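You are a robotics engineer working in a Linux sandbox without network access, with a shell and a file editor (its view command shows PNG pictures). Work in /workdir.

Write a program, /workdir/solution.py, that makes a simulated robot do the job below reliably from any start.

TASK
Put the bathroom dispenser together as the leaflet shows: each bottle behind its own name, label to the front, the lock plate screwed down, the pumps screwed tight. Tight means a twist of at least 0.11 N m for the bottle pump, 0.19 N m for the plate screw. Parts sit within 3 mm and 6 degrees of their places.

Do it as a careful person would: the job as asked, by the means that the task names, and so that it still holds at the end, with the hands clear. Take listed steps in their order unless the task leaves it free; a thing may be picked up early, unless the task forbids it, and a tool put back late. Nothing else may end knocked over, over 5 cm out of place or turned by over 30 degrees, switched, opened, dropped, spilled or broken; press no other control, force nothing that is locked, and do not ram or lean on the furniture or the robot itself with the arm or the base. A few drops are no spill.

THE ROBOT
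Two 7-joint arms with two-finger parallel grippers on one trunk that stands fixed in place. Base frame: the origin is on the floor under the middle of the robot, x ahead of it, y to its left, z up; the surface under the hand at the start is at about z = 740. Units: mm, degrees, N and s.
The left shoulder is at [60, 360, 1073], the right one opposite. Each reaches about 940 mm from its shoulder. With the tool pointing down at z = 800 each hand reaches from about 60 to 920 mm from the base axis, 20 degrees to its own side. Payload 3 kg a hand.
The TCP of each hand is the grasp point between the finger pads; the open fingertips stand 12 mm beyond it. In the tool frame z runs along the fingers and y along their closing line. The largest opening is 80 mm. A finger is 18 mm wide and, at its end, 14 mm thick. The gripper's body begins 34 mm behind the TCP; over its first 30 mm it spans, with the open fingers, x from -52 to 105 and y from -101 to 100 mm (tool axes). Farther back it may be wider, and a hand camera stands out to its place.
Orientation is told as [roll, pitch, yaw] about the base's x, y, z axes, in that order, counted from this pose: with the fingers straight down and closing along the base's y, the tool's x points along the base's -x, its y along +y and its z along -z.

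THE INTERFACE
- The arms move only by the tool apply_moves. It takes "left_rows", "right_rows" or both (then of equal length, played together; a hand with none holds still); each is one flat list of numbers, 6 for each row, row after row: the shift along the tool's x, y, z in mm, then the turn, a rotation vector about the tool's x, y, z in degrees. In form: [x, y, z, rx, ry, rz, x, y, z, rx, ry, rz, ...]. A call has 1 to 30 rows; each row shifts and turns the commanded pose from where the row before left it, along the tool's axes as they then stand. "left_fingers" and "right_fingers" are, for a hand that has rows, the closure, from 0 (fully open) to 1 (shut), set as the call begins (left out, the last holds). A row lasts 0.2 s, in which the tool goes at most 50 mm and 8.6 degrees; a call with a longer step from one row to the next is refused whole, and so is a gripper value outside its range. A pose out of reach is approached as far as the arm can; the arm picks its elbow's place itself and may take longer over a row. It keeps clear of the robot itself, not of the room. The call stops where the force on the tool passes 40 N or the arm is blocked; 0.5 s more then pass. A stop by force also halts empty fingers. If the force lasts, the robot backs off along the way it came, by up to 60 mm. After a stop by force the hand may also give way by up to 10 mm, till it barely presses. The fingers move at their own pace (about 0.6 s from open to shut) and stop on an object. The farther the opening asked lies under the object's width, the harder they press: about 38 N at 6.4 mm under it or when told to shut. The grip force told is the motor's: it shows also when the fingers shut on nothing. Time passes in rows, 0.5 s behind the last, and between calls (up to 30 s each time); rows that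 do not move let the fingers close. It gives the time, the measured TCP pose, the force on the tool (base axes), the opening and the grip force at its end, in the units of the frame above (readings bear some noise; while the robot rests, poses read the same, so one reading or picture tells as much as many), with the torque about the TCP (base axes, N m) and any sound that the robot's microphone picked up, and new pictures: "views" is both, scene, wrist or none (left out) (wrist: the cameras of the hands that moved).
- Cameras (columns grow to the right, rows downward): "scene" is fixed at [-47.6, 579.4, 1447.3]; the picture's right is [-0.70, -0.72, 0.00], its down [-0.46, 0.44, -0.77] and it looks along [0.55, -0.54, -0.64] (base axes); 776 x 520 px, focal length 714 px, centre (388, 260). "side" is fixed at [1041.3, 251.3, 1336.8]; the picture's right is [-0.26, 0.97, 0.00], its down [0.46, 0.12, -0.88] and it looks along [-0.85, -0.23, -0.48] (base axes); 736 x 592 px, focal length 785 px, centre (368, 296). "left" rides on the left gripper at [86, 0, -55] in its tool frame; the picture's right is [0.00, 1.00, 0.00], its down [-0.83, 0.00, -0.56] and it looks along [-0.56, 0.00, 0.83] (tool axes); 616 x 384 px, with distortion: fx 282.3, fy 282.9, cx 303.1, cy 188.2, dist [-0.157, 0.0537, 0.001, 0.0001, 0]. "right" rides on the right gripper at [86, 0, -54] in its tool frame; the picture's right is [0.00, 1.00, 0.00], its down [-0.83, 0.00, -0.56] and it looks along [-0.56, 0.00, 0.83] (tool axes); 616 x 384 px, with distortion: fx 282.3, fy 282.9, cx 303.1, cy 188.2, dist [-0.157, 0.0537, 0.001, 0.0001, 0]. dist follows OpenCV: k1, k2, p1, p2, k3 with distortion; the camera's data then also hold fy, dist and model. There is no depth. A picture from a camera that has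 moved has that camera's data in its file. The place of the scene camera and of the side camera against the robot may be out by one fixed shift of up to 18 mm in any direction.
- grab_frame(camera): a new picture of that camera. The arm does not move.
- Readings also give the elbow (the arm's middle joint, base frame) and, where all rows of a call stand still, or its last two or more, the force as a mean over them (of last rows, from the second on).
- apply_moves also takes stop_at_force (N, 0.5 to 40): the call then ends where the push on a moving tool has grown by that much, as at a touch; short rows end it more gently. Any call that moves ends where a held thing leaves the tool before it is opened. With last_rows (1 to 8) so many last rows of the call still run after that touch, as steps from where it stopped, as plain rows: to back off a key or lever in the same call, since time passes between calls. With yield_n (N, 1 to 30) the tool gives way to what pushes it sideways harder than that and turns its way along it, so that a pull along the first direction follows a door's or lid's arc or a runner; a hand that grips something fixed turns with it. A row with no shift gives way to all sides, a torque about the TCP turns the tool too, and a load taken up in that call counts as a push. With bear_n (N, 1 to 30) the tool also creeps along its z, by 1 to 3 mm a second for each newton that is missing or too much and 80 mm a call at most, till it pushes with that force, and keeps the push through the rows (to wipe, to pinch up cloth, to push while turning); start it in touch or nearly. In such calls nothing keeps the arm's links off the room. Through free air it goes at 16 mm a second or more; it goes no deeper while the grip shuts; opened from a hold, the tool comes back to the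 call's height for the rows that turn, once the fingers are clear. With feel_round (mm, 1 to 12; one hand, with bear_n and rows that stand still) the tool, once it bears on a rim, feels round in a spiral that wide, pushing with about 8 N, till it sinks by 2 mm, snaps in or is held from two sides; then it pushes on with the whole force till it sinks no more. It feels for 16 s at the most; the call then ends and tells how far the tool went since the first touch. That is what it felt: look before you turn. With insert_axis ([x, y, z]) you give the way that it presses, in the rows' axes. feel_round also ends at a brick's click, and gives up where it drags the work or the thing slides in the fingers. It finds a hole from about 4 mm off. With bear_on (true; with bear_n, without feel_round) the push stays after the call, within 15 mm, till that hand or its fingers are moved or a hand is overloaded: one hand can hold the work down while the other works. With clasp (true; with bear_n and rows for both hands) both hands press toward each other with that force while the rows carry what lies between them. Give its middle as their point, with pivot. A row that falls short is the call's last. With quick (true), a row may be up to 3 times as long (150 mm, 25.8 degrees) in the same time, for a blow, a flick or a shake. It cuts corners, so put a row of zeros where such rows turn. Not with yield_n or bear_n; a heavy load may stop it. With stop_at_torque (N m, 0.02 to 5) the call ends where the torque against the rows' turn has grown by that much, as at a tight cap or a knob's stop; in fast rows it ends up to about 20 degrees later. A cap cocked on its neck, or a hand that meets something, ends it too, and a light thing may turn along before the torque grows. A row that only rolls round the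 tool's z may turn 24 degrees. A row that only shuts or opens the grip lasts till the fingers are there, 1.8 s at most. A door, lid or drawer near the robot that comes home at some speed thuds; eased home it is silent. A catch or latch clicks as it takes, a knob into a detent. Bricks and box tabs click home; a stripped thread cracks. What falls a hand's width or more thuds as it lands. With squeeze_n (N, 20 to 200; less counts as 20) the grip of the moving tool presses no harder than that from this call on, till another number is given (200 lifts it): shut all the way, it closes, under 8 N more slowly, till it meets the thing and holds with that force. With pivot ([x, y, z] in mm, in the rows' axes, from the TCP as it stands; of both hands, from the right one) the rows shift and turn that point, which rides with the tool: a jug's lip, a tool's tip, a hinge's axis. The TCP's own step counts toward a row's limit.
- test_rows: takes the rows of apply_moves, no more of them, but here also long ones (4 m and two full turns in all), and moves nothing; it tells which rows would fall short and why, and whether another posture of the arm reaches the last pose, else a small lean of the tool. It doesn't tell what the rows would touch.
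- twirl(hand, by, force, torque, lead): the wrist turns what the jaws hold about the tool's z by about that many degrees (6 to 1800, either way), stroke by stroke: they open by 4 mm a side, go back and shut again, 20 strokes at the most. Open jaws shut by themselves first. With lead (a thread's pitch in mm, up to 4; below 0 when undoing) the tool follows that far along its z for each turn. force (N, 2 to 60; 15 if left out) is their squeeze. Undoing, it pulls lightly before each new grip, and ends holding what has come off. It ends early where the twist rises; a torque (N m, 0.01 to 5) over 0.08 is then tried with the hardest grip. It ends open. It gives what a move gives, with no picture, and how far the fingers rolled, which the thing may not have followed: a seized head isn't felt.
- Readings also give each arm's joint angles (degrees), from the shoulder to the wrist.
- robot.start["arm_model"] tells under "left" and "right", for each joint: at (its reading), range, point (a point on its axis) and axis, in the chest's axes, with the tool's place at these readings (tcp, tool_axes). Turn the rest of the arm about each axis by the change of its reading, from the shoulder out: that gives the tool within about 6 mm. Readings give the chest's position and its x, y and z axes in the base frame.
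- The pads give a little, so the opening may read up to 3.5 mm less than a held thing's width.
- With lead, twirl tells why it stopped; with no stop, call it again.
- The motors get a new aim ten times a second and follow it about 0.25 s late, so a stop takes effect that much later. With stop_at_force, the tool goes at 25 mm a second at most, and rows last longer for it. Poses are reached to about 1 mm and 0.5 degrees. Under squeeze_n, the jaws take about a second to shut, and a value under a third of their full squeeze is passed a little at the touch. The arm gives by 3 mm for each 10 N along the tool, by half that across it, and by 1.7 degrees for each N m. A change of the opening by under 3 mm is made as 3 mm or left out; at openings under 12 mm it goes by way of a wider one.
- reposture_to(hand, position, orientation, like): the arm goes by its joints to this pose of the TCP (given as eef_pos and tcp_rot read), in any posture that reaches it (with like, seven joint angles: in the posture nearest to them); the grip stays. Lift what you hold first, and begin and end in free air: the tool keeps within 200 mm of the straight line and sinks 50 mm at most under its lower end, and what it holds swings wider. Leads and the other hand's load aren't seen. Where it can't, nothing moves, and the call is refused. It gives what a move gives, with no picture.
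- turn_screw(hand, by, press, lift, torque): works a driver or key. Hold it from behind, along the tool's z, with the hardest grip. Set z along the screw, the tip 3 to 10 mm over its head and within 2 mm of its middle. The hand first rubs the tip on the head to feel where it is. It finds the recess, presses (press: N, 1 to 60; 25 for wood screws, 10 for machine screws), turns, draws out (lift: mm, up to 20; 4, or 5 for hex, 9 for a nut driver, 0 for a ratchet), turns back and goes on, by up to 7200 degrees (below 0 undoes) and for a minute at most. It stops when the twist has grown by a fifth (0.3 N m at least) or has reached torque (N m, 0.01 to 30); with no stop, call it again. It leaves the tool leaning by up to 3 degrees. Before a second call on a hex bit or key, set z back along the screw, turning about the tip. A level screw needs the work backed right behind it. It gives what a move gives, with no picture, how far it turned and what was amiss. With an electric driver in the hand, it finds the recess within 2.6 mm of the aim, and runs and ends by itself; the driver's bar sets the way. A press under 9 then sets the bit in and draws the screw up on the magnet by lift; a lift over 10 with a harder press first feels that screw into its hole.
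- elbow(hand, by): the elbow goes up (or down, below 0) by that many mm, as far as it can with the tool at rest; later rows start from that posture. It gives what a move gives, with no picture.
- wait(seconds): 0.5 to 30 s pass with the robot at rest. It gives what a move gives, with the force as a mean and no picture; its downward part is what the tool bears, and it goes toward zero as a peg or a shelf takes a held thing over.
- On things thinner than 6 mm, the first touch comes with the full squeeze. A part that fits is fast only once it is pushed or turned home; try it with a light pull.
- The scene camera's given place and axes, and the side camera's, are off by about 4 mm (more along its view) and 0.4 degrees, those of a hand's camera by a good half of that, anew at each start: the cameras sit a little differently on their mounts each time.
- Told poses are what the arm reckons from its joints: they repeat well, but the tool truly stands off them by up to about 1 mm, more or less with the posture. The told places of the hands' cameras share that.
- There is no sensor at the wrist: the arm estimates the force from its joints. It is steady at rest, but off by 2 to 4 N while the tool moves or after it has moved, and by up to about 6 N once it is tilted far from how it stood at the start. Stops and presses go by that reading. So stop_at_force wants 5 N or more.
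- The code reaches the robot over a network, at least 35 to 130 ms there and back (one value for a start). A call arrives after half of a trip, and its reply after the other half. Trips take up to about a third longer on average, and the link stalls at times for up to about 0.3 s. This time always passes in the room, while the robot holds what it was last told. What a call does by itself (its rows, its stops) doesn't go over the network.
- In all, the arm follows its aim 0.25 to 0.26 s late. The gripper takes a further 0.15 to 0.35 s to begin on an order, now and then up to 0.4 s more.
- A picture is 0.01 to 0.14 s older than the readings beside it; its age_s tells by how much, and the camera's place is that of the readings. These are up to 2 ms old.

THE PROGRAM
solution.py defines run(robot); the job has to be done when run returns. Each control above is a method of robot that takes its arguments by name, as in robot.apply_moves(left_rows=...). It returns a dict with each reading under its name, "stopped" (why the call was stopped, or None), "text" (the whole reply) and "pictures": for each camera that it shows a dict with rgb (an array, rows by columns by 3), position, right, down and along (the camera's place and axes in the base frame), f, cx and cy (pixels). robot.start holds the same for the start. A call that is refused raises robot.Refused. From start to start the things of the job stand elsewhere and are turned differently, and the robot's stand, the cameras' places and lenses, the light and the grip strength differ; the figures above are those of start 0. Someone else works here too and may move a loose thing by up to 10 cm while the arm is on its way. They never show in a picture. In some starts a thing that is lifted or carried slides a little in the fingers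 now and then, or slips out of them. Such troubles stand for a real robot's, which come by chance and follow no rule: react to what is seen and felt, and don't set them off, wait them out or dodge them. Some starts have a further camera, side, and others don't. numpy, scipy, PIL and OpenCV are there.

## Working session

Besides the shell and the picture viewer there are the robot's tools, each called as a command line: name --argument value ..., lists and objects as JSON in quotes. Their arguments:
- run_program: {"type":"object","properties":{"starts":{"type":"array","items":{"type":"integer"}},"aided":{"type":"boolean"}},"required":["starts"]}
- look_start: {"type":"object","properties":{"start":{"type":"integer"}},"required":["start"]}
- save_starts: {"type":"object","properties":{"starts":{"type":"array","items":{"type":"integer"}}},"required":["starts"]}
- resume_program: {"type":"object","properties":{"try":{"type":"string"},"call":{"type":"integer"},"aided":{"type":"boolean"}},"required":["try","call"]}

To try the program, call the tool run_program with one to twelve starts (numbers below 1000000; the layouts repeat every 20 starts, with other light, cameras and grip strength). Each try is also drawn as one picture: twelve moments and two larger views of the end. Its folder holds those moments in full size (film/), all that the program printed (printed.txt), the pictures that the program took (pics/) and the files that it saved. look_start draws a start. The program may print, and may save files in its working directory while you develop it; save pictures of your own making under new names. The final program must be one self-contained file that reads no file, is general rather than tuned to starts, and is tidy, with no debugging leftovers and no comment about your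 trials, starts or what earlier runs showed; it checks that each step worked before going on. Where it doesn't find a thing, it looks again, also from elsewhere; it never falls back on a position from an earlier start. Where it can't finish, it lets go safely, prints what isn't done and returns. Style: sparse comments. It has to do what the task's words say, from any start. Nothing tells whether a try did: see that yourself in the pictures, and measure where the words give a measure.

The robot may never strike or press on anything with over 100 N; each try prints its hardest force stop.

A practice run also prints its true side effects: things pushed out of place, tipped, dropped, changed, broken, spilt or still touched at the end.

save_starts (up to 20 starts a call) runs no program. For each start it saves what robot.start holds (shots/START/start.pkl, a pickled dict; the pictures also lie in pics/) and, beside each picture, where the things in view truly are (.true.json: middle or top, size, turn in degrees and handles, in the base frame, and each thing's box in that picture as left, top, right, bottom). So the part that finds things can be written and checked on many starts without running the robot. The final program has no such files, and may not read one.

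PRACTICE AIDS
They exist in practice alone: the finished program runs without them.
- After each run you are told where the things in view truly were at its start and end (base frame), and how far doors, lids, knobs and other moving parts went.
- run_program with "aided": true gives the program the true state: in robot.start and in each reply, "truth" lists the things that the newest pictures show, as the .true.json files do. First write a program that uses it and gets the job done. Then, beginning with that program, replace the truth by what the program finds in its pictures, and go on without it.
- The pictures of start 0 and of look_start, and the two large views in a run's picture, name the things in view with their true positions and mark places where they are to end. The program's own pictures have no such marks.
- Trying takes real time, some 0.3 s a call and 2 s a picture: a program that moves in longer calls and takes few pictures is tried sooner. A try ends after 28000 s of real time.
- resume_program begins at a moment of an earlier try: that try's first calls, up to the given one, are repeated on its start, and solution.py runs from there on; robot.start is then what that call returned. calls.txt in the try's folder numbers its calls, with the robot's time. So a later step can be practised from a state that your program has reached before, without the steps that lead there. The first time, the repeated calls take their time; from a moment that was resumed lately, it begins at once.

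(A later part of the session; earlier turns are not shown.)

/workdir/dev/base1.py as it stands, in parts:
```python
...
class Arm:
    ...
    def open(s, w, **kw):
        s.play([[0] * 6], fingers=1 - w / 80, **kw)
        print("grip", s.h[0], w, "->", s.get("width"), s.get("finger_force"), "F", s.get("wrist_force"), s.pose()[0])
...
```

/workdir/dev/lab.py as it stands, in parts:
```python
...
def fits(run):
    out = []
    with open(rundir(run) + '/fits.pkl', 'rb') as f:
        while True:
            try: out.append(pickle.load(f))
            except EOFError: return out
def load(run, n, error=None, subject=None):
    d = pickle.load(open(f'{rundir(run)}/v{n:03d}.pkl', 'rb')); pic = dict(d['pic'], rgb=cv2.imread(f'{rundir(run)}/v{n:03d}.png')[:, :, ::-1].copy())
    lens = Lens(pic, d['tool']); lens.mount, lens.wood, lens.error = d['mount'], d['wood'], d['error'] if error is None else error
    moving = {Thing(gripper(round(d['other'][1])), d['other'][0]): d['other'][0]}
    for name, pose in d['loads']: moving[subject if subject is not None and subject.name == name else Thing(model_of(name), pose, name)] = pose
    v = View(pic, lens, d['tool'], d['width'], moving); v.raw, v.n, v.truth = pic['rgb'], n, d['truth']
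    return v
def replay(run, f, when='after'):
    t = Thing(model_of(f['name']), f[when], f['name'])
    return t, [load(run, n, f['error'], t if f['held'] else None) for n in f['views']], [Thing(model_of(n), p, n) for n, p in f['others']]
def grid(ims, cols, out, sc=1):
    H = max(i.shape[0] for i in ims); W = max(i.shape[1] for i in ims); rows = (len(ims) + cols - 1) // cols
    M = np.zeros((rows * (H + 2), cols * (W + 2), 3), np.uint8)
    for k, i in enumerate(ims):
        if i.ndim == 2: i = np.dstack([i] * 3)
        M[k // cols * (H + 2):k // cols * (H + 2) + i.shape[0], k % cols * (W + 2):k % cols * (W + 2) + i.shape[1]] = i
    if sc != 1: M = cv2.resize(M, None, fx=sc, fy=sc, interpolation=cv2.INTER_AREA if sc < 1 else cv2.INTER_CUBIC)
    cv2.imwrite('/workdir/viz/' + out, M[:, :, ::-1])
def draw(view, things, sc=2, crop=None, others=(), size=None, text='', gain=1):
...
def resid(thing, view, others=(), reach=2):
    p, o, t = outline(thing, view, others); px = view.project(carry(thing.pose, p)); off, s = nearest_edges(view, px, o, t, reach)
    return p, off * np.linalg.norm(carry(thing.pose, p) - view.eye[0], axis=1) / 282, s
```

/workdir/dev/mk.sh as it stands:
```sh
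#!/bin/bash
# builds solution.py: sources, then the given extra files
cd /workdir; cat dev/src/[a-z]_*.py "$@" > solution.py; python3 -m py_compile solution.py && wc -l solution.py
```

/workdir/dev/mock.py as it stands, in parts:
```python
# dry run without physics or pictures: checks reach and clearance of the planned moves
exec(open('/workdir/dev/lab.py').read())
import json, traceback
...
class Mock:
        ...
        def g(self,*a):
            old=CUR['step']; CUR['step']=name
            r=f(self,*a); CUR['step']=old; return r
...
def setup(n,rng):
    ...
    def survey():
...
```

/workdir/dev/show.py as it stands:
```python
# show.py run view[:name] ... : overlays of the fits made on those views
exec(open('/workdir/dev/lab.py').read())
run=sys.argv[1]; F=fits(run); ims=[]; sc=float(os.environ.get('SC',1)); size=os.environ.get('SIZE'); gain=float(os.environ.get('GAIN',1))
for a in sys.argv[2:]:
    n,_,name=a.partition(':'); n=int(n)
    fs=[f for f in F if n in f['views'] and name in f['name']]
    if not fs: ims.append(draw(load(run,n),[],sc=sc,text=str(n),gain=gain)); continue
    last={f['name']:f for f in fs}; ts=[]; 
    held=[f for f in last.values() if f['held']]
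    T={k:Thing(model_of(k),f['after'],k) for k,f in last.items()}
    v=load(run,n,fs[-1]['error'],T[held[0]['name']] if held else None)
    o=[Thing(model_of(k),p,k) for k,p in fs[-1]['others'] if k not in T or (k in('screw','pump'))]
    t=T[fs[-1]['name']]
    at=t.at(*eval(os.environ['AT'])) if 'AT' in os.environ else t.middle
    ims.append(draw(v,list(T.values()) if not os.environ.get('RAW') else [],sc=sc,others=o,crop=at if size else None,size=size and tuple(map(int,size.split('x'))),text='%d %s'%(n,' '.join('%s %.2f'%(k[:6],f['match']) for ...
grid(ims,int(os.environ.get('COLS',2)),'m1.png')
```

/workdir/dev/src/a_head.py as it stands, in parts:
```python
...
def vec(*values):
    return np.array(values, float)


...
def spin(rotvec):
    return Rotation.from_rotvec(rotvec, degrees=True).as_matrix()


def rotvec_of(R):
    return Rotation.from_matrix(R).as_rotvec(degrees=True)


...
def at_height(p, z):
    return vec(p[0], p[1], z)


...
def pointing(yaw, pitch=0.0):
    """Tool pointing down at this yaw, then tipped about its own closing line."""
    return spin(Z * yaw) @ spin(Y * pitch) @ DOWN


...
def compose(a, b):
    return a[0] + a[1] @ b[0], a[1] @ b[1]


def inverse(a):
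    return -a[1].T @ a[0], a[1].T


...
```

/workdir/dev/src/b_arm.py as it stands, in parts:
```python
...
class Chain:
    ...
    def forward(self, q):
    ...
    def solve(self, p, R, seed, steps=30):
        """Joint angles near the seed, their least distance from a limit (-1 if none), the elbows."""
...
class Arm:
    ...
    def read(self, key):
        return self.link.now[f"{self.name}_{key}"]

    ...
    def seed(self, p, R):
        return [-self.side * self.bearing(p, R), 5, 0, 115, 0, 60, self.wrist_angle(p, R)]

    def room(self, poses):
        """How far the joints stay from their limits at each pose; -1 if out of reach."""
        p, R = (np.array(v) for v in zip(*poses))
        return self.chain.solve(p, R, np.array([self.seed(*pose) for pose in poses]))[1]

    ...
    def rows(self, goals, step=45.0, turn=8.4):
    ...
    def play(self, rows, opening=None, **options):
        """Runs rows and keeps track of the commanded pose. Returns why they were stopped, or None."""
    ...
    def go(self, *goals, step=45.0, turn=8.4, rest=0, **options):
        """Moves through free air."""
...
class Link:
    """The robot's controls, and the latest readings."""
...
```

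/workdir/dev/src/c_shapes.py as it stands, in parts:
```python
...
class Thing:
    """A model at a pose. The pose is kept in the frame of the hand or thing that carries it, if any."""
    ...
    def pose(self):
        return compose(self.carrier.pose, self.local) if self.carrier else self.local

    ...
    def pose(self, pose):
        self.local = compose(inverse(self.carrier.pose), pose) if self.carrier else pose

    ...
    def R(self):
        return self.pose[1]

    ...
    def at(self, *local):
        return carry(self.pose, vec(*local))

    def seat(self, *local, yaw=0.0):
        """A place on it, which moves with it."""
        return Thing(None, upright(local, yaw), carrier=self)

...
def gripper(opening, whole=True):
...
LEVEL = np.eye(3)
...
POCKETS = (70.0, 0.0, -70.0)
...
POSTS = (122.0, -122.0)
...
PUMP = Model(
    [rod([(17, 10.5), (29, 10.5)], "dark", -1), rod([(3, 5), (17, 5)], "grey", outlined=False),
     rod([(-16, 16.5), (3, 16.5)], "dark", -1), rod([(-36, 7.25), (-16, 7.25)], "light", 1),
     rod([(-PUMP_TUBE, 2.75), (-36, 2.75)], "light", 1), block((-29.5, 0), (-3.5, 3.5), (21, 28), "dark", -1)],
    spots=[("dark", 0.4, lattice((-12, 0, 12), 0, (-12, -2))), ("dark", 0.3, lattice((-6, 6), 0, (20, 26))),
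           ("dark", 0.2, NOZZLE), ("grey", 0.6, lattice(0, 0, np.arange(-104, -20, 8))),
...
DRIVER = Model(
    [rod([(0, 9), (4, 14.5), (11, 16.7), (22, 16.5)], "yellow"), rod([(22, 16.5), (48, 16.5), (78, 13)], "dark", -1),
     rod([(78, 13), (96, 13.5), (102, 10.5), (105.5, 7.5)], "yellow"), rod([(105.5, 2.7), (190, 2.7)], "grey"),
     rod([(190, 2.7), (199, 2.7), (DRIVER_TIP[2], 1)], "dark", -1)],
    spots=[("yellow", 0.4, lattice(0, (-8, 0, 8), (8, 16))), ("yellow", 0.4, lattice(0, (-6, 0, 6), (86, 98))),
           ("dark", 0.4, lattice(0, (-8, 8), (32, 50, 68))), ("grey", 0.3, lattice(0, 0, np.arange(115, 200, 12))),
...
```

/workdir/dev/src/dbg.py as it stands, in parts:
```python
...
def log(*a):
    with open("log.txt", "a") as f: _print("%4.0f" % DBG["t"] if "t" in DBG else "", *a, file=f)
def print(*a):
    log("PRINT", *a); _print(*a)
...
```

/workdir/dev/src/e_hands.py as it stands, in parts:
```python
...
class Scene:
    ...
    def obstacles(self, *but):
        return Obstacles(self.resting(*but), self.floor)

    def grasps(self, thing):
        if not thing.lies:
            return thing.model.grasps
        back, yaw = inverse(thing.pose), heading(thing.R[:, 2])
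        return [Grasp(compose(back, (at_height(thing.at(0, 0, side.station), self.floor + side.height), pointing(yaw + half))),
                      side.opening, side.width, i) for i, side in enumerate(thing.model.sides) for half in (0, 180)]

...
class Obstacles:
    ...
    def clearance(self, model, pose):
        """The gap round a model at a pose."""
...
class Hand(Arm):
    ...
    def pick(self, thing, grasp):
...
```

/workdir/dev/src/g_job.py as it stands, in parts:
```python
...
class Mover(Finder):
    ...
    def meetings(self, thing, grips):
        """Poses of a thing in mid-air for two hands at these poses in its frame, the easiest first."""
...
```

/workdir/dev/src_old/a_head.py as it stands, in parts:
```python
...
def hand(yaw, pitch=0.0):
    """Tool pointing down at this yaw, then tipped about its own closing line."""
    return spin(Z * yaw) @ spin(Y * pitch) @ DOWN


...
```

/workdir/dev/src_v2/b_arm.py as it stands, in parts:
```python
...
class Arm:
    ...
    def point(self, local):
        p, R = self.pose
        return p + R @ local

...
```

```bash
cd /workdir && sed -n '/# lay_plate/,$p' runs/023_start25/log.txt | grep -v "^ *[0-9]*  view\|>> stopped in row\|^  \|Traceback" | cut -c1-175 | head -110
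```

```text
 247 # lay_plate call 150
 247 # find holder call 150
 249   fit holder     m0.80 v45 [561.8   0.6 749.6] yaw 0.1 tilt 0.0 d [-0.7 -0.8  0. ] 0.0  | err  -1.2   0.6   1.6 tyaw 0 tilt 0
 252   fit holder     m0.74 v46 [562.4   0.  749.6] yaw 0.2 tilt 0.0 d [ 0.6 -0.6  0. ] 0.1  | err  -0.6   0.0   1.6 tyaw 0 tilt 0
 252   fit post       m0.69 v46 [561.9 121.8 871.6] yaw 0.0 tilt 0.0 d [-0.1 -0.3  0. ] 0.0  
 252   fit post       m0.67 v46 [ 562.4 -121.7  871.6] yaw 0.0 tilt 0.0 d [-0.3  0.3  0. ] 0.0  
 252   fit neck       m1.00 v46 [561.2  68.8 895.6] yaw 0.0 tilt 0.0 d [-0.8 -1.3  0. ] 0.0  
 252   fit neck       m1.00 v46 [561.4  -0.4 895.6] yaw 0.0 tilt 0.0 d [-0.8 -0.4  0. ] 0.0  
 252   fit neck       m0.96 v46 [562.  -69.3 895.6] yaw 0.0 tilt 0.0 d [-0.3  0.6  0. ] 0.0  
 252   necks [ -0.8  68.7 146. ] [ -0.8  -0.4 146. ] [ -0.3 -69.4 146. ]
 258 # hover   call 156
 260   fit lock plate m0.86 v47 [560.9  -0.7 920.7] yaw 0.3 tilt 0.3 d [-0.  -0.4  1.4] 0.1 HELD | err  -0.1   0.3   1.2 tyaw 0 tilt 0
 263   settle -> None r [561.5   0.3 911.2] [-0.2, 0.2, 90.5] F [-1.2, -1.7, 0.0] Tz 0.04 w 43.7
 264   fit lock plate m0.92 v48 [561.5   0.6 901.3] yaw 0.4 tilt 0.2 d [ 0.   0.5 -0.5] 0.3 HELD | err   0.5   0.6   0.8 tyaw 0 tilt 0
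 265   settle -> None r [562.   -0.2 911.2] [0.3, 0.4, 90.5] F [-1.3, -1.2, -1.1] Tz 0.02 w 43.7
 266   fit lock plate m0.81 v49 [561.8   0.6 901.2] yaw 0.3 tilt 0.4 d [-0.1  0.9 -0.7] 0.5 HELD | err  -0.1   1.6  -0.3 tyaw 0 tilt 0
 266   fit neck       m0.89 v49 [563.4 -69.3 895.6] yaw 0.0 tilt 0.0 d [1.4 0.1 0. ] 0.0  
 268   settle -> None r [563.3  -0.7 911.6] [0.1, 0.8, 90.5] F [0.0, -1.0, -1.9] Tz 0.07 w 43.7
 269   sink -> True r [563.8  -0.7 905.3] [-0.1, 0.8, 90.5] F [-0.5, -0.1, 0.3] Tz 0.16 w 43.7
 269   lower -> 9.6 r [563.8  -0.7 905.3] [-0.1, 0.8, 90.5] F [-0.5, -0.1, 0.3] Tz 0.16 w 43.7
 272    >> the right tool went since the first touch: [0.5, 0.5, -6.4]
 272   sink -> False r [563.8  -0.4 900. ] [0.3, 1.6, 90.4] F [-0.1, -0.5, -1.8] Tz 0.21 w 43.7
 274   sink -> True r [564.2   0.3 897.6] [0.3, 1.4, 90.4] F [-1.0, -0.8, -1.5] Tz 0.28 w 43.7
 274   lower -> 1.9 r [564.2   0.3 897.6] [0.3, 1.4, 90.4] F [-1.0, -0.8, -1.5] Tz 0.28 w 43.7
 275   sink -> False r [564.1  -0.7 886.3] [0.3, 0.7, 90.3] F [0.3, -1.1, -0.7] Tz 0.22 w 43.7
 277   sink -> True r [564.3  -0.4 885. ] [0.2, 0.8, 90.3] F [-1.2, -0.1, 0.3] Tz 0.15 w 43.7
 277   lower -> 3.3 r [564.3  -0.4 885. ] [0.2, 0.8, 90.3] F [-1.2, -0.1, 0.3] Tz 0.15 w 43.7
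 277 # withdraw  call 173
 283   fit lock plate m0.90 v50 [564.   -2.1 871.6] yaw 0.4 tilt 0.0 d [ 0.4 -2.2  0. ] 0.3  | err   1.0  -0.1  -0.9 tyaw 0 tilt 0
 283 # insert_screw screw  call 178
 283 # find screw call 178
 295   fit screw      m0.79 v51 [376.2  86.9 769.6] yaw 0.2 tilt 0.0 d [-0.7  1.9  0. ] 0.2  | err  -1.8   1.9  -0.4 tyaw 0 tilt 0
 295 # fetch screw  call 182
 295   plan screw ('1.97', 'right', 'yaw 0', array([0. , 0. , 8.7])) 1.4s
 299 # pick screw  call 183
 305   fit screw      m0.80 v52 [378.5  85.4 769.6] yaw 0.3 tilt 0.0 d [ 2.3 -1.5  0. ] 0.1  | err   0.5   0.4  -0.4 tyaw 0 tilt 0
 308   fit screw      m0.75 v53 [378.   85.5 769.6] yaw 1.4 tilt 0.0 d [-0.4  0.   0. ] 1.1  | err   0.0   0.5  -0.4 tyaw 0 tilt 0
 310   settle -> None r [377.9  85.2 793.4] [0.1, -0.2, 1.2] F [1.0, -1.5, 0.6] Tz 0.03 w 19.5
 311   sink -> False r [378.5  85.3 778.9] [0.0, 0.1, 1.5] F [-0.5, -0.7, 1.5] Tz 0.28 w 19.5
 312   close_on -> None r [378.5  85.3 778.9] [0.0, 0.1, 1.5] F [-0.4, -0.6, 0.4] Tz 0.28 w 7.8
 315 # hover   call 195
 318   fit screw      m0.71 v54 [ 566.2 -123.5  935.2] yaw 0.5 tilt 1.2 d [ 0.6 -0.2  0.8] 1.0 HELD | err   0.3   0.4   0.2 tyaw -10 tilt 3
 318   fit lock plate m0.87 v54 [564.4  -1.7 871.6] yaw 0.5 tilt 0.0 d [0.4 0.4 0. ] 0.1  | err   1.4   0.3  -0.9 tyaw 0 tilt 0
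 320   settle -> None r [ 565.7 -123.5  906.5] [-0.3, 1.0, 0.5] F [0.1, 0.0, 0.0] Tz 0.13 w 7.8
 320   fit screw      m0.82 v55 [ 565.3 -123.7  898.3] yaw 0.6 tilt 0.7 d [-0.4 -0.1  0.2] 0.6 HELD | err   0.2   0.2   0.3 tyaw -10 tilt 3
 320   fit lock plate m0.79 v55 [564.7  -1.7 871.6] yaw 0.5 tilt 0.0 d [0.3 0.  0. ] 0.0  | err   1.7   0.3  -0.9 tyaw 0 tilt 0
 321   settle -> None r [ 566.2 -123.3  906.4] [-0.2, 0.5, 0.5] F [0.9, -0.6, 0.8] Tz 0.12 w 7.8
 322   sink -> True r [ 566.5 -123.7  902. ] [-0.2, 0.6, 0.5] F [-0.8, 0.5, -0.2] Tz 0.13 w 7.8
 322   lower -> 8.1 r [ 566.5 -123.7  902. ] [-0.2, 0.6, 0.5] F [-0.8, 0.5, -0.2] Tz 0.13 w 7.8
 330    >> the right tool went since the first touch: [-3.7, 0.8, -8.0]
 331   sink -> True r [ 562.5 -121.9  894.8] [0.0, 0.4, 0.6] F [-1.1, -1.4, 0.6] Tz 0.07 w 7.8
 331   lower -> 0.9 r [ 562.5 -121.9  894.8] [0.0, 0.4, 0.6] F [-1.1, -1.4, 0.6] Tz 0.07 w 7.8
 331 # withdraw  call 203
 336   fit screw      m0.90 v56 [ 563.2 -122.1  886.5] yaw 0.8 tilt 0.1 d [ 1. -0.  0.] 0.2  | err   1.2  -0.2   0.5 tyaw -15 tilt 0
 336 # insert_screw screw  call 208
 336 # find screw call 208
 345   fit screw      m0.63 v57 [376.3 146.1 769.6] yaw 0.2 tilt 0.0 d [-1.   1.2  0. ] 0.0  | err  -1.7   1.1  -0.4 tyaw 0 tilt 0
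 345 # fetch screw  call 212
 345   plan screw ('1.78', 'left', 'yaw -180', array([0. , 0. , 8.7])) 1.6s
 345 # pick screw  call 212
 353   fit screw      m0.56 v58 [377.6 146.3 769.6] yaw 0.4 tilt 0.0 d [1.3 0.2 0. ] 0.2  | err  -0.4   1.3  -0.4 tyaw 0 tilt 0
 355   fit screw      m1.00 v59 [376.8 145.4 769.6] yaw -0.6 tilt 0.0 d [-0.7 -0.9  0. ] 1.0  | err  -1.2   0.4  -0.4 tyaw 0 tilt 0
 358   settle -> None l [376.4 146.  793.3] [-0.1, -0.1, 179.1] F [-0.5, -0.5, -2.1] Tz 0.0 w 19.8
 360   sink -> False l [376.9 145.4 778.7] [0.0, -0.1, 179.1] F [-0.4, -1.4, -0.6] Tz 0.06 w 19.8
 361   close_on -> None l [376.9 145.5 778.7] [0.0, -0.1, 179.1] F [-0.3, -1.2, -0.3] Tz 0.06 w 7.8
 364 # hover   call 225
 366   fit screw      m1.00 v60 [562.2 120.5 932. ] yaw 0.6 tilt 3.8 d [-1.1 -0.2 -1.8] 3.9 HELD | err  -2.3   0.4  -3.0 tyaw 1 tilt 1
 366   fit lock plate m0.99 v60 [561.1  -1.  871.6] yaw 0.6 tilt 0.0 d [-3.6  0.6  0. ] 0.1  | err   0.1  -0.0  -0.9 tyaw 0 tilt 0
 368   settle -> None l [560.  121.4 909.3] [0.1, 4.0, -179.4] F [-0.6, -1.6, 0.5] Tz 0.18 w 7.8
 368   fit screw      m1.00 v61 [559.1 121.  897.8] yaw 0.6 tilt 1.5 d [-0.5 -0.1 -0.8] 1.6 HELD | err  -3.1   0.0  -3.2 tyaw 1 tilt 4
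 370   settle -> None l [560.2 121.3 909.7] [0.1, 5.4, -179.4] F [-1.1, -1.1, 0.5] Tz 0.06 w 7.8
 371   sink -> False l [561.1 122.1 901.8] [0.1, 5.4, -179.4] F [-0.9, 0.0, 1.2] Tz 0.21 w 7.8
 372   sink -> True l [560.9 121.9 901.8] [0.1, 5.4, -179.4] F [-1.3, -0.4, 0.1] Tz 0.13 w 7.8
 372   lower -> 4.3 l [560.9 121.9 901.8] [0.1, 5.4, -179.4] F [-1.3, -0.4, 0.1] Tz 0.13 w 7.8
 378    >> the left tool went since the first touch: [-0.6, -1.0, -6.4]
 379   sink -> False l [560.4 123.5 902.3] [0.1, 5.4, -179.4] F [-0.4, -0.3, -2.4] Tz -0.07 w 7.8
 381   sink -> False l [560.6 122.9 897.2] [0.1, 5.5, -179.4] F [-0.9, -0.2, 0.5] Tz -0.05 w 7.8
 381   lower -> -0.3 l [560.6 122.9 897.2] [0.1, 5.5, -179.4] F [-0.9, -0.2, 0.5] Tz -0.05 w 7.8
 381 # withdraw  call 236
 386   fit screw      m0.78 v62 [560.4 123.5 885.3] yaw 0.8 tilt 0.2 d [0.4 0.8 0. ] 0.2  | err  -0.6   2.4  -3.7 tyaw 65 tilt 78
 386 rooms [[np.float64(28.99826505909313), np.float64(28.997103486472643)], [np.float64(28.99668482015888), np.float64(28.999042958705534)]]
 386 # take_driver right call 241
 386 # find screwdriver call 241
 389   fit screwdrive m0.74 v63 [377.3  43.1 766.9] yaw -90.0 tilt 92.9 d [-0.4  0.6 -0.4] 4.6  | err  -0.7   1.3  -3.3 tyaw 0 tilt 0
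 389   plan screwdriver ('0.93', 'left', 'yaw -90', array([-1.8, -0.2, 91.9])) 0.0s
 389 # pick screwdriver  call 243
 395   fit screwdrive m0.83 v64 [377.9  43.6 766.4] yaw -90.6 tilt 93.4 d [ 0.6  0.5 -0.5] 2.3  | err  -1.2   1.8  -4.6 tyaw 0 tilt 0
 397   fit screwdrive m0.70 v65 [377.9  43.2 766.9] yaw -90.3 tilt 93.4 d [-0.1 -0.4  0.4] 7.5  | err  -0.6   1.4  -4.1 tyaw 0 tilt 0
 398   settle -> None l [377.1 -48.5 806.7] [9.7, 0.4, -90.7] F [2.1, -1.2, -1.8] Tz -0.02 w 49.9
 400   sink -> True l [376.8 -48.4 767.9] [9.6, 0.5, -90.8] F [-0.6, 0.2, 2.1] Tz 0.03 w 49.9
 400 PRINT Trying again: the fingers met something on their way to the screwdriver.
 404 # take_driver right call 252
 404 # find screwdriver call 252
 406   fit screwdrive m0.74 v66 [377.8  42.8 766.1] yaw -90.1 tilt 93.4 d [-0.1 -0.4 -0.8] 3.4  | err  -0.4   1.0  -4.9 tyaw 0 tilt 0
 406   plan screwdriver ('0.93', 'left', 'yaw -90', array([-3.4, -0.1, 91.8])) 0.0s
 406 # pick screwdriver  call 254
 408   fit screwdrive m0.82 v67 [378.   43.4 765.8] yaw -90.7 tilt 93.5 d [ 0.3  0.6 -0.3] 2.0  | err  -1.2   1.6  -5.4 tyaw 0 tilt 0
 410   fit screwdrive m0.79 v68 [377.9  43.1 766.5] yaw -90.5 tilt 93.3 d [-0.1 -0.3  0.7] 2.4  | err  -0.9   1.3  -4.4 tyaw 0 tilt 0
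 414   settle -> None l [377.6 -48.1 806.4] [-4.5, -0.2, -90.4] F [-0.6, -1.0, -2.3] Tz 0.02 w 49.9
 416   sink -> False l [376.9 -48.6 765.1] [-4.1, 0.1, -90.4] F [0.6, -1.2, -1.6] Tz 0.11 w 49.9
 417   close_on -> None l [376.9 -48.6 765.3] [-4.0, 0.1, -90.4] F [0.4, -1.3, -1.6] Tz 0.06 w 26.3
 420 # hand_over screwdriver  call 266
 420 PRINT Trying again: the screwdriver can't be passed to the right hand.
 422 # take_driver right call 268
 422 # hand_over screwdriver  call 268
 422 PRINT Trying again: the screwdriver can't be passed to the right hand.
<run_path>.Trouble: gave up
```

```bash
cd /workdir && SC=3 SIZE=400x300 COLS=3 python3 dev/show.py 023_start25 55:screw 56:screw 60:screw 61:screw 62:screw; python3 - <<'E'
import pickle
for n in range(50,66):
    d=pickle.load(open('/workdir/runs/023_start25/v%03d.pkl'%n,'rb'))
    print(n,[(t['name'][-5:],t['centre'],t['tilt'],t['foot_top_z']) for t in d['truth'] if t['name'] in('plate screw','lock plate')], d['error'].round(1) if n in(55,60) else '')
E
```

```text
50 [('plate', [563.0, -2.0, 875.0], 0, [872.0, 877.0]), ('screw', [378.0, 145.0, 762.0], 0, [754.0, 770.0]), ('screw', [378.0, 85.0, 762.0], 0, [754.0, 770.0])] 
51 [('plate', [563.0, -2.0, 875.0], 0, [872.0, 877.0]), ('screw', [378.0, 145.0, 762.0], 0, [754.0, 770.0]), ('screw', [378.0, 85.0, 762.0], 0, [754.0, 770.0])] 
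52 [('plate', [563.0, -2.0, 875.0], 0, [872.0, 877.0]), ('screw', [378.0, 145.0, 762.0], 0, [754.0, 770.0]), ('screw', [378.0, 85.0, 762.0], 0, [754.0, 770.0])] 
53 [('plate', [563.0, -2.0, 875.0], 0, [872.0, 877.0]), ('screw', [378.0, 145.0, 762.0], 0, [754.0, 770.0]), ('screw', [378.0, 85.0, 762.0], 0, [754.0, 770.0])] 
54 [('plate', [563.0, -2.0, 875.0], 0, [872.0, 877.0]), ('screw', [378.0, 145.0, 762.0], 0, [754.0, 770.0]), ('screw', [566.0, -124.0, 927.0], 3, [919.0, 936.0])] 
55 [('plate', [563.0, -2.0, 875.0], 0, [872.0, 877.0]), ('screw', [378.0, 145.0, 762.0], 0, [754.0, 770.0]), ('screw', [565.0, -124.0, 890.0], 3, [882.0, 898.0])] [ 1.9 -2.6 -2.  -0.2  0.2  0.1]
56 [('plate', [561.0, -1.0, 875.0], 0, [872.0, 877.0]), ('screw', [378.0, 145.0, 762.0], 0, [754.0, 770.0]), ('screw', [562.0, -122.0, 878.0], 0, [870.0, 886.0])] 
57 [('plate', [561.0, -1.0, 875.0], 0, [872.0, 877.0]), ('screw', [378.0, 145.0, 762.0], 0, [754.0, 770.0]), ('screw', [562.0, -122.0, 878.0], 0, [870.0, 886.0])] 
58 [('plate', [561.0, -1.0, 875.0], 0, [872.0, 877.0]), ('screw', [378.0, 145.0, 762.0], 0, [754.0, 770.0]), ('screw', [562.0, -122.0, 878.0], 0, [870.0, 886.0])] 
59 [('plate', [561.0, -1.0, 875.0], 0, [872.0, 877.0]), ('screw', [378.0, 145.0, 762.0], 0, [754.0, 770.0]), ('screw', [562.0, -122.0, 878.0], 0, [870.0, 886.0])] 
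60 [('plate', [561.0, -1.0, 875.0], 0, [872.0, 877.0]), ('screw', [564.0, 120.0, 927.0], 1, [919.0, 935.0]), ('screw', [562.0, -122.0, 878.0], 0, [870.0, 886.0])] [-2.7  0.1 -3.8 -0.4  0.1 -0.3]
61 [('plate', [561.0, -1.0, 875.0], 0, [872.0, 877.0]), ('screw', [562.0, 121.0, 893.0], 4, [885.0, 902.0]), ('screw', [562.0, -122.0, 878.0], 0, [870.0, 886.0])] 
62 [('plate', [564.0, 1.0, 875.0], 0, [872.0, 877.0]), ('screw', [561.0, 121.0, 881.0], 78, [874.0, 888.0]), ('screw', [568.0, -124.0, 881.0], 0, [873.0, 889.0])] 
63 [('plate', [564.0, 1.0, 875.0], 0, [872.0, 877.0]), ('screw', [561.0, 121.0, 881.0], 78, [874.0, 888.0]), ('screw', [568.0, -124.0, 881.0], 0, [873.0, 889.0])] 
64 [('plate', [564.0, 1.0, 875.0], 0, [872.0, 877.0]), ('screw', [561.0, 121.0, 881.0], 78, [874.0, 888.0]), ('screw', [568.0, -124.0, 881.0], 0, [873.0, 889.0])] 
65 [('plate', [564.0, 1.0, 875.0], 0, [872.0, 877.0]), ('screw', [561.0, 121.0, 881.0], 78, [874.0, 888.0]), ('screw', [568.0, -124.0, 881.0], 0, [873.0, 889.0])] 
```

View /workdir/viz/m1.png

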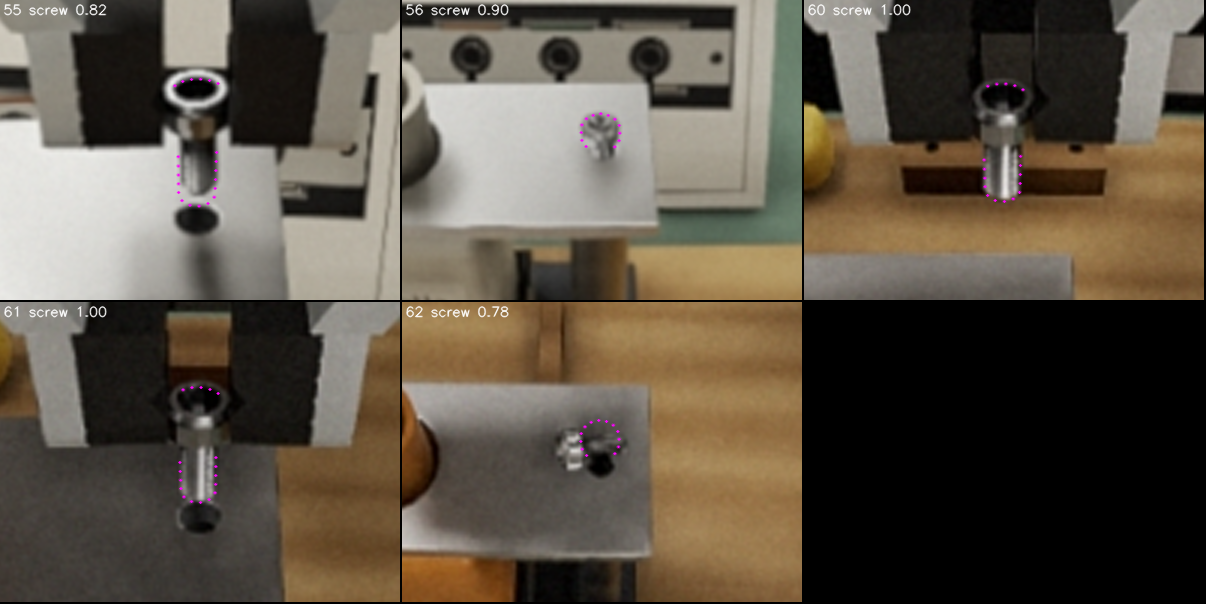

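```bash
cd /workdir && cat > dev/t8.py <<'E'
exec(open('/workdir/dev/lab.py').read())
run='023_start25'; F=fits(run); ims=[]
for f in F:
    if f['held'] and 'plate' in f['name'] and f['views'][0] in (47,49):
        t,views,others=replay(run,f); v=views[0]
        print(v.n,'local',compose(inverse(v.hand.pose),t.pose)[0], rotvec_of(v.hand.pose[1].T@t.R@pointing(90)))
        p,r,s=resid(t,v,others,3)
        for name,m in [('edge+',p[:,0]>21),('edge-',p[:,0]<-21)]+[('hole%d %s'%(y,k),(np.hypot(p[:,0],p[:,1]-y)<14)&(sg*(p[:,1]-y)>8)) for y in POCKETS for k,sg in(('+',1),('-',-1))]:
            if m.any(): print('   ',name,m.sum(),'res %.2f sd %.2f str %.2f'%(np.median(r[m]),r[m].std(),np.median(s[m])))
        ims.append(draw(v,[t],sc=2,crop=t.at(0,-25,5),size=(560,760),gain=1.3,text=str(v.n)))
grid(ims,2,'m1.png')
E
python3 dev/t8.py
```

```text
47 local [0.53 0.03 8.88] [ 0.02 -0.08  0.08]
    edge+ 31 res -0.25 sd 0.41 str 0.38
    edge- 32 res -0.32 sd 0.27 str 0.64
    hole70 + 2 res -0.09 sd 0.06 str 0.92
    hole70 - 13 res -0.03 sd 0.10 str 1.13
    hole0 + 19 res 0.10 sd 0.11 str 0.93
    hole0 - 21 res 0.09 sd 0.60 str 0.09
    hole-70 + 33 res 0.03 sd 0.11 str 0.45
    hole-70 - 39 res -0.27 sd 0.41 str 0.19
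49 local [-0.87  0.1  10.09] [ 0.12 -0.75  0.19]
    edge+ 32 res -0.05 sd 0.50 str 0.31
    edge- 31 res 0.02 sd 0.17 str 0.63
    hole70 + 1 res -0.29 sd 0.00 str 1.19
    hole70 - 13 res 0.00 sd 0.09 str 1.16
    hole0 + 19 res 0.28 sd 0.13 str 1.18
    hole0 - 21 res 0.11 sd 0.14 str 0.51
    hole-70 + 32 res -0.29 sd 0.24 str 0.51
    hole-70 - 38 res -0.14 sd 0.33 str 0.26
```

View /workdir/viz/m1.png

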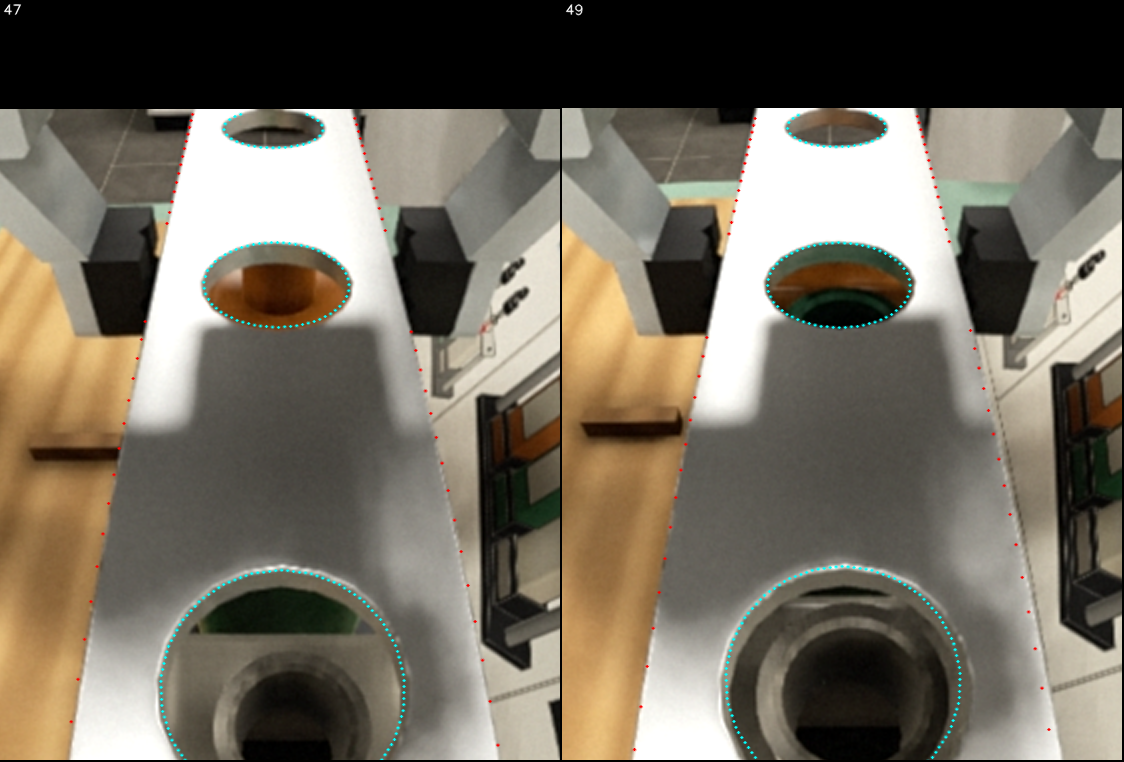

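```bash
cd /workdir && cat > dev/t9.py <<'E'
import sys; src=open('/workdir/dev/mock.py').read().split("if __name__")[0]; exec(src)
def assembled(n,seed=0):
    m,job=setup(n,np.random.default_rng(seed)); job.survey()
    for b in job.bottles: b.pose=job.holder.seat(0,job.pocket[b],12).pose
    job.plate.pose=job.holder.seat(0,0,122).pose
    return m,job
if __name__=='__main__':
  for n in (2,5,18):
    for gi in (0,1):
        m,job=assembled(n); giver=job.hands[gi]; taker=giver.other; d=job.driver
        plan=job.plan(d,hands=[giver]); 
        if not plan: print(n,giver.name,'no plan'); continue
        giver.pick(d,plan.grasp); held=inverse(d.local)
        shapes=[Thing(gripper(o),compose(held,(-Z*b,LEVEL))) for o,b in ((27,0),(50,0),(50,40))]; obs=Obstacles(shapes,-np.inf)
        print(n,giver.name,plan.grasp.pose[0],[(round(min(obs.clearance(gripper(g.opening),compose(g.pose,(-Z*b,LEVEL))) for b in (0,30,60)),1),[(round(r),p[0].round()) for r,p in itertools.islice(job.meetings(d,{giver:held,taker:g.pose}),1)]) for g in DRIVER.grasps])
E
python3 dev/t9.py 2>&1 | sed 's/np.float64//g; s/array//g'
```

```text
2 right [-2.19 -0.   91.89] [((30.0), [(42, ([ 467.,  -33., 1108.]))]), ((2.0), [(42, ([ 467.,  -33., 1108.]))]), ((30.0), [(35, ([ 480.,   42., 1076.]))]), ((2.0), [(42, ([ 467.,  -33., 1108.]))])]
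2 left [-2.19 -0.   91.89] [((-2.3), [(42, ([ 467.,   33., 1108.]))]), ((-6.0), [(42, ([ 467.,   33., 1108.]))]), ((-3.1), [(35, ([ 480.,  -42., 1076.]))]), ((-6.0), [(42, ([ 467.,   33., 1108.]))])]
5 right [-2.19  0.   91.89] [((30.0), [(42, ([ 467.,  -33., 1108.]))]), ((2.0), [(42, ([ 467.,  -33., 1108.]))]), ((30.0), [(35, ([ 480.,   42., 1076.]))]), ((2.0), [(42, ([ 467.,  -33., 1108.]))])]
5 left [-2.19  0.   91.89] [((-2.3), [(42, ([ 467.,   33., 1108.]))]), ((-6.0), [(42, ([ 467.,   33., 1108.]))]), ((-3.1), [(35, ([ 480.,  -42., 1076.]))]), ((-6.0), [(42, ([ 467.,   33., 1108.]))])]
18 right [-2.19 -0.   91.89] [((30.0), [(42, ([ 467.,  -33., 1108.]))]), ((2.0), [(42, ([ 467.,  -33., 1108.]))]), ((30.0), [(35, ([ 480.,   42., 1076.]))]), ((2.0), [(42, ([ 467.,  -33., 1108.]))])]
18 left [-2.19 -0.   91.89] [((-2.3), [(42, ([ 467.,   33., 1108.]))]), ((-6.0), [(42, ([ 467.,   33., 1108.]))]), ((-3.1), [(35, ([ 480.,  -42., 1076.]))]), ((-6.0), [(42, ([ 467.,   33., 1108.]))])]
```

```bash
cd /workdir && cat > dev/t10.py <<'E'
exec(open('/workdir/dev/t9.py').read().rsplit("if __name__",1)[0])
def why(job,thing,poses,grasp,hand):
    obs=job.scene.obstacles(thing); out=[]
    for p,R in poses:
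        top=(at_height(p,max(p[2]+30,job.scene.ceiling+110)),R); r=hand.room([(p,R),top])
        out.append('%d/%d/%.0f'%(*r,min(obs.clearance(gripper(grasp.opening),(p+Z*h,R)) for h in (4,15,35,70))))
    return ' '.join(out)
for n in (17,10):
    m,job=assembled(n)
    for s in job.screws:
      G=job.scene.grasps(s)
      for h in job.hands:
        print(n,h.name,'lies' if s.lies else 'stands',s.p,'pick',why(job,s,[compose(s.pose,g.pose) for g in G[:4]],G[0],h))
        for y in POSTS:
            for g in G[:2 if s.lies else 1]:
                if s is job.screws[0] or n==17: print('     seat',y,why(job,s,[compose(job.plate.seat(0,y,14,yaw=a).pose,g.pose) for a in range(0,360,30)],g,h))
m,job=assembled(2)
for p in job.pumps:
    for h in job.hands[:1]: print(h.name,p.p,why(job,p,[compose(p.pose,g.pose) for g in PUMP.grasps],PUMP.grasps[0],h))
for b in job.bottles:
    print('seat',b.p,why(job,p,[compose(b.seat(0,0,143.5).pose,g.pose) for g in PUMP.grasps],PUMP.grasps[0],job.right))
E
python3 dev/t10.py
```

```text
17 right stands [478.  85. 770.] pick 61/65/5 61/65/5 61/65/5 45/45/5
     seat 122.0 45/45/10 45/45/10 45/45/10 45/45/10 45/45/10 45/45/10 45/45/10 37/37/10 7/7/10 -1/-1/10 20/20/10 45/45/10
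     seat -122.0 69/75/10 69/75/10 69/75/10 69/75/10 69/75/10 69/75/10 50/50/10 20/20/10 -1/-1/10 7/7/10 37/37/10 67/67/10
17 left stands [478.  85. 770.] pick 38/42/5 38/42/5 38/42/5 38/42/5
     seat 122.0 69/75/10 67/67/10 37/37/10 7/7/10 -1/-1/10 20/20/10 50/50/10 69/75/10 69/75/10 69/75/10 69/75/10 69/75/10
     seat -122.0 45/45/10 45/45/10 20/20/10 -1/-1/10 7/7/10 37/37/10 45/45/10 45/45/10 45/45/10 45/45/10 45/45/10 45/45/10
17 right lies [491.  178.  755.2] pick 30/30/4 49/72/4
     seat 122.0 -1/-1/5 -1/-1/-1 -1/31/-6 47/63/-12 29/44/-7 -1/-1/-59 -1/-1/-57 -1/-1/-60 -1/-1/-9 -1/-1/5 -1/-1/5 -1/0/5
     seat 122.0 49/59/5 -1/-1/-1 -1/-1/-6 47/63/-12 29/44/-19 -1/-1/-59 -1/-1/-57 -1/-1/-60 -1/-1/-9 -1/-1/5 -1/-1/5 40/54/5
     seat -122.0 -1/-1/-3 -1/-1/-15 45/48/-8 59/64/-8 43/57/-9 -1/-1/-60 -1/-1/-57 -1/-1/-59 -1/-1/-7 -1/-1/-12 -1/-1/-6 -1/-1/-1
     seat -122.0 18/24/-3 -1/-1/-15 45/48/-8 59/64/-8 43/57/-9 -1/-1/-60 -1/-1/-57 -1/-1/-59 -1/-1/-19 32/45/-12 53/68/-6 57/53/-1
17 left lies [491.  178.  755.2] pick 32/36/4 32/36/4
     seat 122.0 -1/-1/5 -1/-1/-1 -1/-1/-6 -1/-1/-12 -1/-1/-7 -1/-1/-59 -1/-1/-57 -1/-1/-60 43/57/-9 59/64/5 45/48/5 -1/-1/5
     seat 122.0 18/24/5 57/53/-1 53/68/-6 32/45/-12 -1/-1/-19 -1/-1/-59 -1/-1/-57 -1/-1/-60 43/57/-9 59/64/5 45/48/5 -1/-1/5
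     seat -122.0 -1/-1/-3 -1/0/-15 -1/-1/-8 -1/-1/-8 -1/-1/-9 -1/-1/-60 -1/-1/-57 -1/-1/-59 29/44/-7 47/63/-12 -1/30/-6 -1/-1/-1
     seat -122.0 49/59/-3 40/54/-15 -1/-1/-8 -1/-1/-8 -1/-1/-9 -1/-1/-60 -1/-1/-57 -1/-1/-59 29/44/-19 47/63/-12 -1/-1/-6 -1/-1/-1
10 right lies [354.   50.  755.2] pick 40/43/-7 0/-1/-7
     seat 122.0 -1/-1/5 -1/-1/-1 9/15/-6 51/47/-12 58/65/-7 42/55/-59 -1/-1/-57 -1/-1/-60 -1/-1/-9 -1/-1/5 -1/-1/5 -1/-1/5
     seat 122.0 50/46/5 4/10/-1 -1/-1/-6 51/47/-12 58/65/-19 42/55/-59 -1/-1/-57 -1/-1/-60 -1/-1/-9 -1/-1/5 44/57/5 60/63/5
     seat -122.0 -1/-1/-3 -1/-1/-15 23/20/-8 38/34/-8 57/56/-9 53/57/-60 42/38/-57 23/21/-59 6/0/-7 -1/-1/-12 -1/-1/-6 -1/-1/-1
     seat -122.0 18/18/-3 -1/-1/-15 23/20/-8 38/34/-8 58/56/-9 53/57/-60 42/38/-57 39/32/-59 47/47/-19 59/67/-12 48/44/-6 30/25/-1
10 left lies [354.   50.  755.2] pick 0/-1/-7 24/28/-7
     seat 122.0 -1/-1/5 -1/-1/-1 -1/-1/-6 -1/-1/-12 4/0/-7 -1/-1/-59 35/37/-57 51/62/-60 60/57/-9 40/36/5 26/26/5 -1/-1/5
     seat 122.0 29/26/5 43/39/-1 62/61/-6 48/58/-12 31/33/-19 -1/-1/-59 35/37/-57 51/62/-60 60/57/-9 40/36/5 -1/-1/5 -1/-1/5
     seat -122.0 -1/-1/-3 -1/-1/-15 -1/-1/-8 -1/-1/-8 -1/-1/-9 -1/-1/-60 -1/-1/-57 29/43/-59 51/66/-7 51/54/-12 -1/5/-6 -1/-1/-1
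     seat -122.0 59/63/-3 46/61/-15 -1/-1/-8 -1/-1/-8 -1/-1/-9 -1/-1/-60 -1/-1/-57 29/43/-59 51/65/-19 51/54/-12 -1/-1/-6 16/22/-1
10 right lies [338.  137.  755.2] pick 40/40/5 52/55/5
10 left lies [338.  137.  755.2] pick 13/17/5 13/17/5
right [ 308. -305.  863.] -1/3/10 -1/3/10 -1/3/9 -1/3/9 -1/3/13 -1/3/13
right [ 348. -395.  863.] -1/8/13 -1/8/13 -1/8/9 -1/2/9 -1/8/13 -1/8/13
right [ 438. -325.  863.] 13/21/13 13/21/13 13/21/13 13/14/13 13/21/13 13/21/13
seat [463. -30. 762.] 40/46/13 40/46/13 40/46/13 40/46/13 40/46/13 40/46/13
seat [ 463. -100.  762.] 32/38/13 32/38/13 32/38/13 32/38/13 32/38/13 32/38/13
seat [ 463. -170.  762.] 26/32/13 26/32/13 26/32/13 26/32/13 26/32/13 26/32/13
```

```bash
cd /workdir && cat > dev/t11.py <<'E'
exec(open('/workdir/dev/t9.py').read().rsplit("if __name__",1)[0])
m,job=assembled(2); h=job.right
print(np.degrees(h.chain.low).round(),np.degrees(h.chain.high).round()); print(h.chain.point.round(), h.chain.tcp.round())
for p in ((308,-305,863),(308,-305,1030),(348,-395,863),(348,-395,1030),(278,-150,765),(308,-355,765)):
    p=vec(*p); R=pointing(0); s=np.array([h.seed(p,R)]); q,room,e=h.chain.solve(p[None],R[None],s,60); tip=h.chain.forward(np.radians(q))[0]
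    print(p,q.round(),room.round(),e.round(),(tip-p).round())
for n in (2,):
  for hh in job.hands:
    for pitch in (0,-10,-20,10):
        print(hh.name,pitch,[hh.room([(vec(*p),spin(Y*pitch)@pointing(y)) for y in (0,180)]).round() for p in ((308,-305,863),(308,-305,1030),(348,-395,863),(348,-395,1030))])
E
python3 dev/t11.py | sed 's/array//g'
```

```text
[-164.  -99. -164.    6. -164.  -33. -209.] [164.  99. 164. 174. 164. 179. 119.]
[[  60. -360. 1073.]
 [  60. -360. 1073.]
 [ -28. -363. 1376.]
 [  50. -354. 1400.]
 [ 413. -315. 1254.]
 [ 413. -315. 1254.]
 [ 501. -307. 1147.]] [ 501. -307. 1047.]
[ 308. -305.  863.] [[ 13. -28.   0. 174.   0.  24.  12.]] [-1.] [[ -11. -376. 1391.]] [[72. 16. 63.]]
[ 308. -305. 1030.] [[ 13. -57.   0. 170.   0.  66.  13.]] [4.] [[-154. -408. 1315.]] [[-0.  0. -0.]]
[ 348. -395.  863.] [[ -7. -17.   0. 174.   0.  21.  -7.]] [-1.] [[  48. -359. 1399.]] [[17. -2. 11.]]
[ 348. -395. 1030.] [[ -7. -47.   0. 166.   0.  61.  -7.]] [8.] [[-113. -339. 1349.]] [[-0.  0. -0.]]
[ 278. -150.  765.] [[ 44.  14.  -0. 170.  -0.  -3.  44.]] [4.] [[ 172. -252. 1360.]] [[ 0. -0. -0.]]
[ 308. -355.  765.] [[  1.  12.   0. 174.   0. -10.   1.]] [-1.] [[ 204. -357. 1366.]] [[44.  1. 11.]]
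right 0 [([-1., -1.]), ([4., 4.]), ([-1., -1.]), ([8., 8.])]
right -10 [([-1., -1.]), ([-1., -1.]), ([-1., -1.]), ([2., 2.])]
right -20 [([-1., -1.]), ([-1., -1.]), ([-1., -1.]), ([-1., -1.])]
right 10 [([-1., -1.]), ([10., 10.]), ([5., 5.]), ([15., 15.])]
left 0 [([49., 57.]), ([49., 68.]), ([21., 21.]), ([-1., -1.])]
left -10 [([40., 58.]), ([43., 70.]), ([34., 34.]), ([-1., -1.])]
left -20 [([30., 59.]), ([35., 71.]), ([37., 37.]), ([36., 36.])]
left 10 [([55., 55.]), ([54., 65.]), ([-1., -1.]), ([-1., -1.])]
```

```bash
cd /workdir && cat > dev/e16.py <<'E'
def run(robot):
    link = Link(robot); L, R = Arm(link, "left"), Arm(link, "right")
    L.go((vec(400, 540, 1090), pointing(0)))
    for p in ((308, -305, 863), (348, -395, 863), (308, -355, 790), (278, -280, 790), (290, -400, 790)):
        for yaw in (0, 180):
            R.go((vec(450, -300, 1050), pointing(yaw)))
            for z in (1030, p[2], 1030):
                why = R.play(R.rows([(at_height(p, z), pointing(yaw))], 30.0))
                log(p, yaw, z, why, R.pose[0] - at_height(p, z), R.read("tcp_rot"), np.round(R.read("joint angles")).astype(int), np.round(R.read("elbow")).astype(int), R.room([(at_height(p, z), pointing(yaw))]))
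E
dev/mk.sh dev/src/dbg.py dev/e16.py
```

```text
1730 solution.py
```

run_program --starts '[37]'

```text
start 37: the program ran to its end; ended at 102 s after 41 calls; force stops 0; side effects: none; picture: runs/024_start37/film.png
truly, at the start (base frame, mm): shampoo dispenser bottle middle [503.0, 300.0, 817.0], turned -90.0 degrees; shower gel dispenser bottle middle [661.0, 290.0, 817.0], turned 111.0 degrees; lotion dispenser bottle middle [568.0, 205.0, 817.0], turned -90.0 degrees; lock plate middle [558.0, 0.0, 764.0], turned -90.0 degrees; bottle pump middle [501.0, -205.0, 823.0], turned -90.0 degrees; bottle pump middle [541.0, -295.0, 823.0], turned -90.0 degrees; bottle pump middle [631.0, -225.0, 823.0], turned -90.0 degrees; plate screw middle [491.0, 178.0, 754.0], turned -86.0 degrees; plate screw middle [478.0, 85.0, 762.0], turned -90.0 degrees; cross screwdriver middle [478.0, -60.0, 765.0], turned -90.0 degrees; dispenser holder middle [663.0, 0.0, 811.0], turned -90.0 degrees; dispenser job board middle [578.0, 0.0, 800.0], turned -90.0 degrees; dispenser leaflet middle [838.0, -4.0, 873.0], turned -91.0 degrees
truly, at the end (base frame, mm): shampoo dispenser bottle middle [503.0, 300.0, 817.0], turned -90.0 degrees; shower gel dispenser bottle middle [661.0, 290.0, 817.0], turned 111.0 degrees; lotion dispenser bottle middle [568.0, 205.0, 817.0], turned -90.0 degrees; lock plate middle [558.0, 0.0, 764.0], turned -90.0 degrees; bottle pump middle [501.0, -205.0, 823.0], turned -90.0 degrees; bottle pump middle [541.0, -295.0, 823.0], turned -90.0 degrees; bottle pump middle [631.0, -225.0, 823.0], turned -90.0 degrees; plate screw middle [491.0, 178.0, 754.0], turned -86.0 degrees; plate screw middle [478.0, 85.0, 762.0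], turned -90.0 degrees
```

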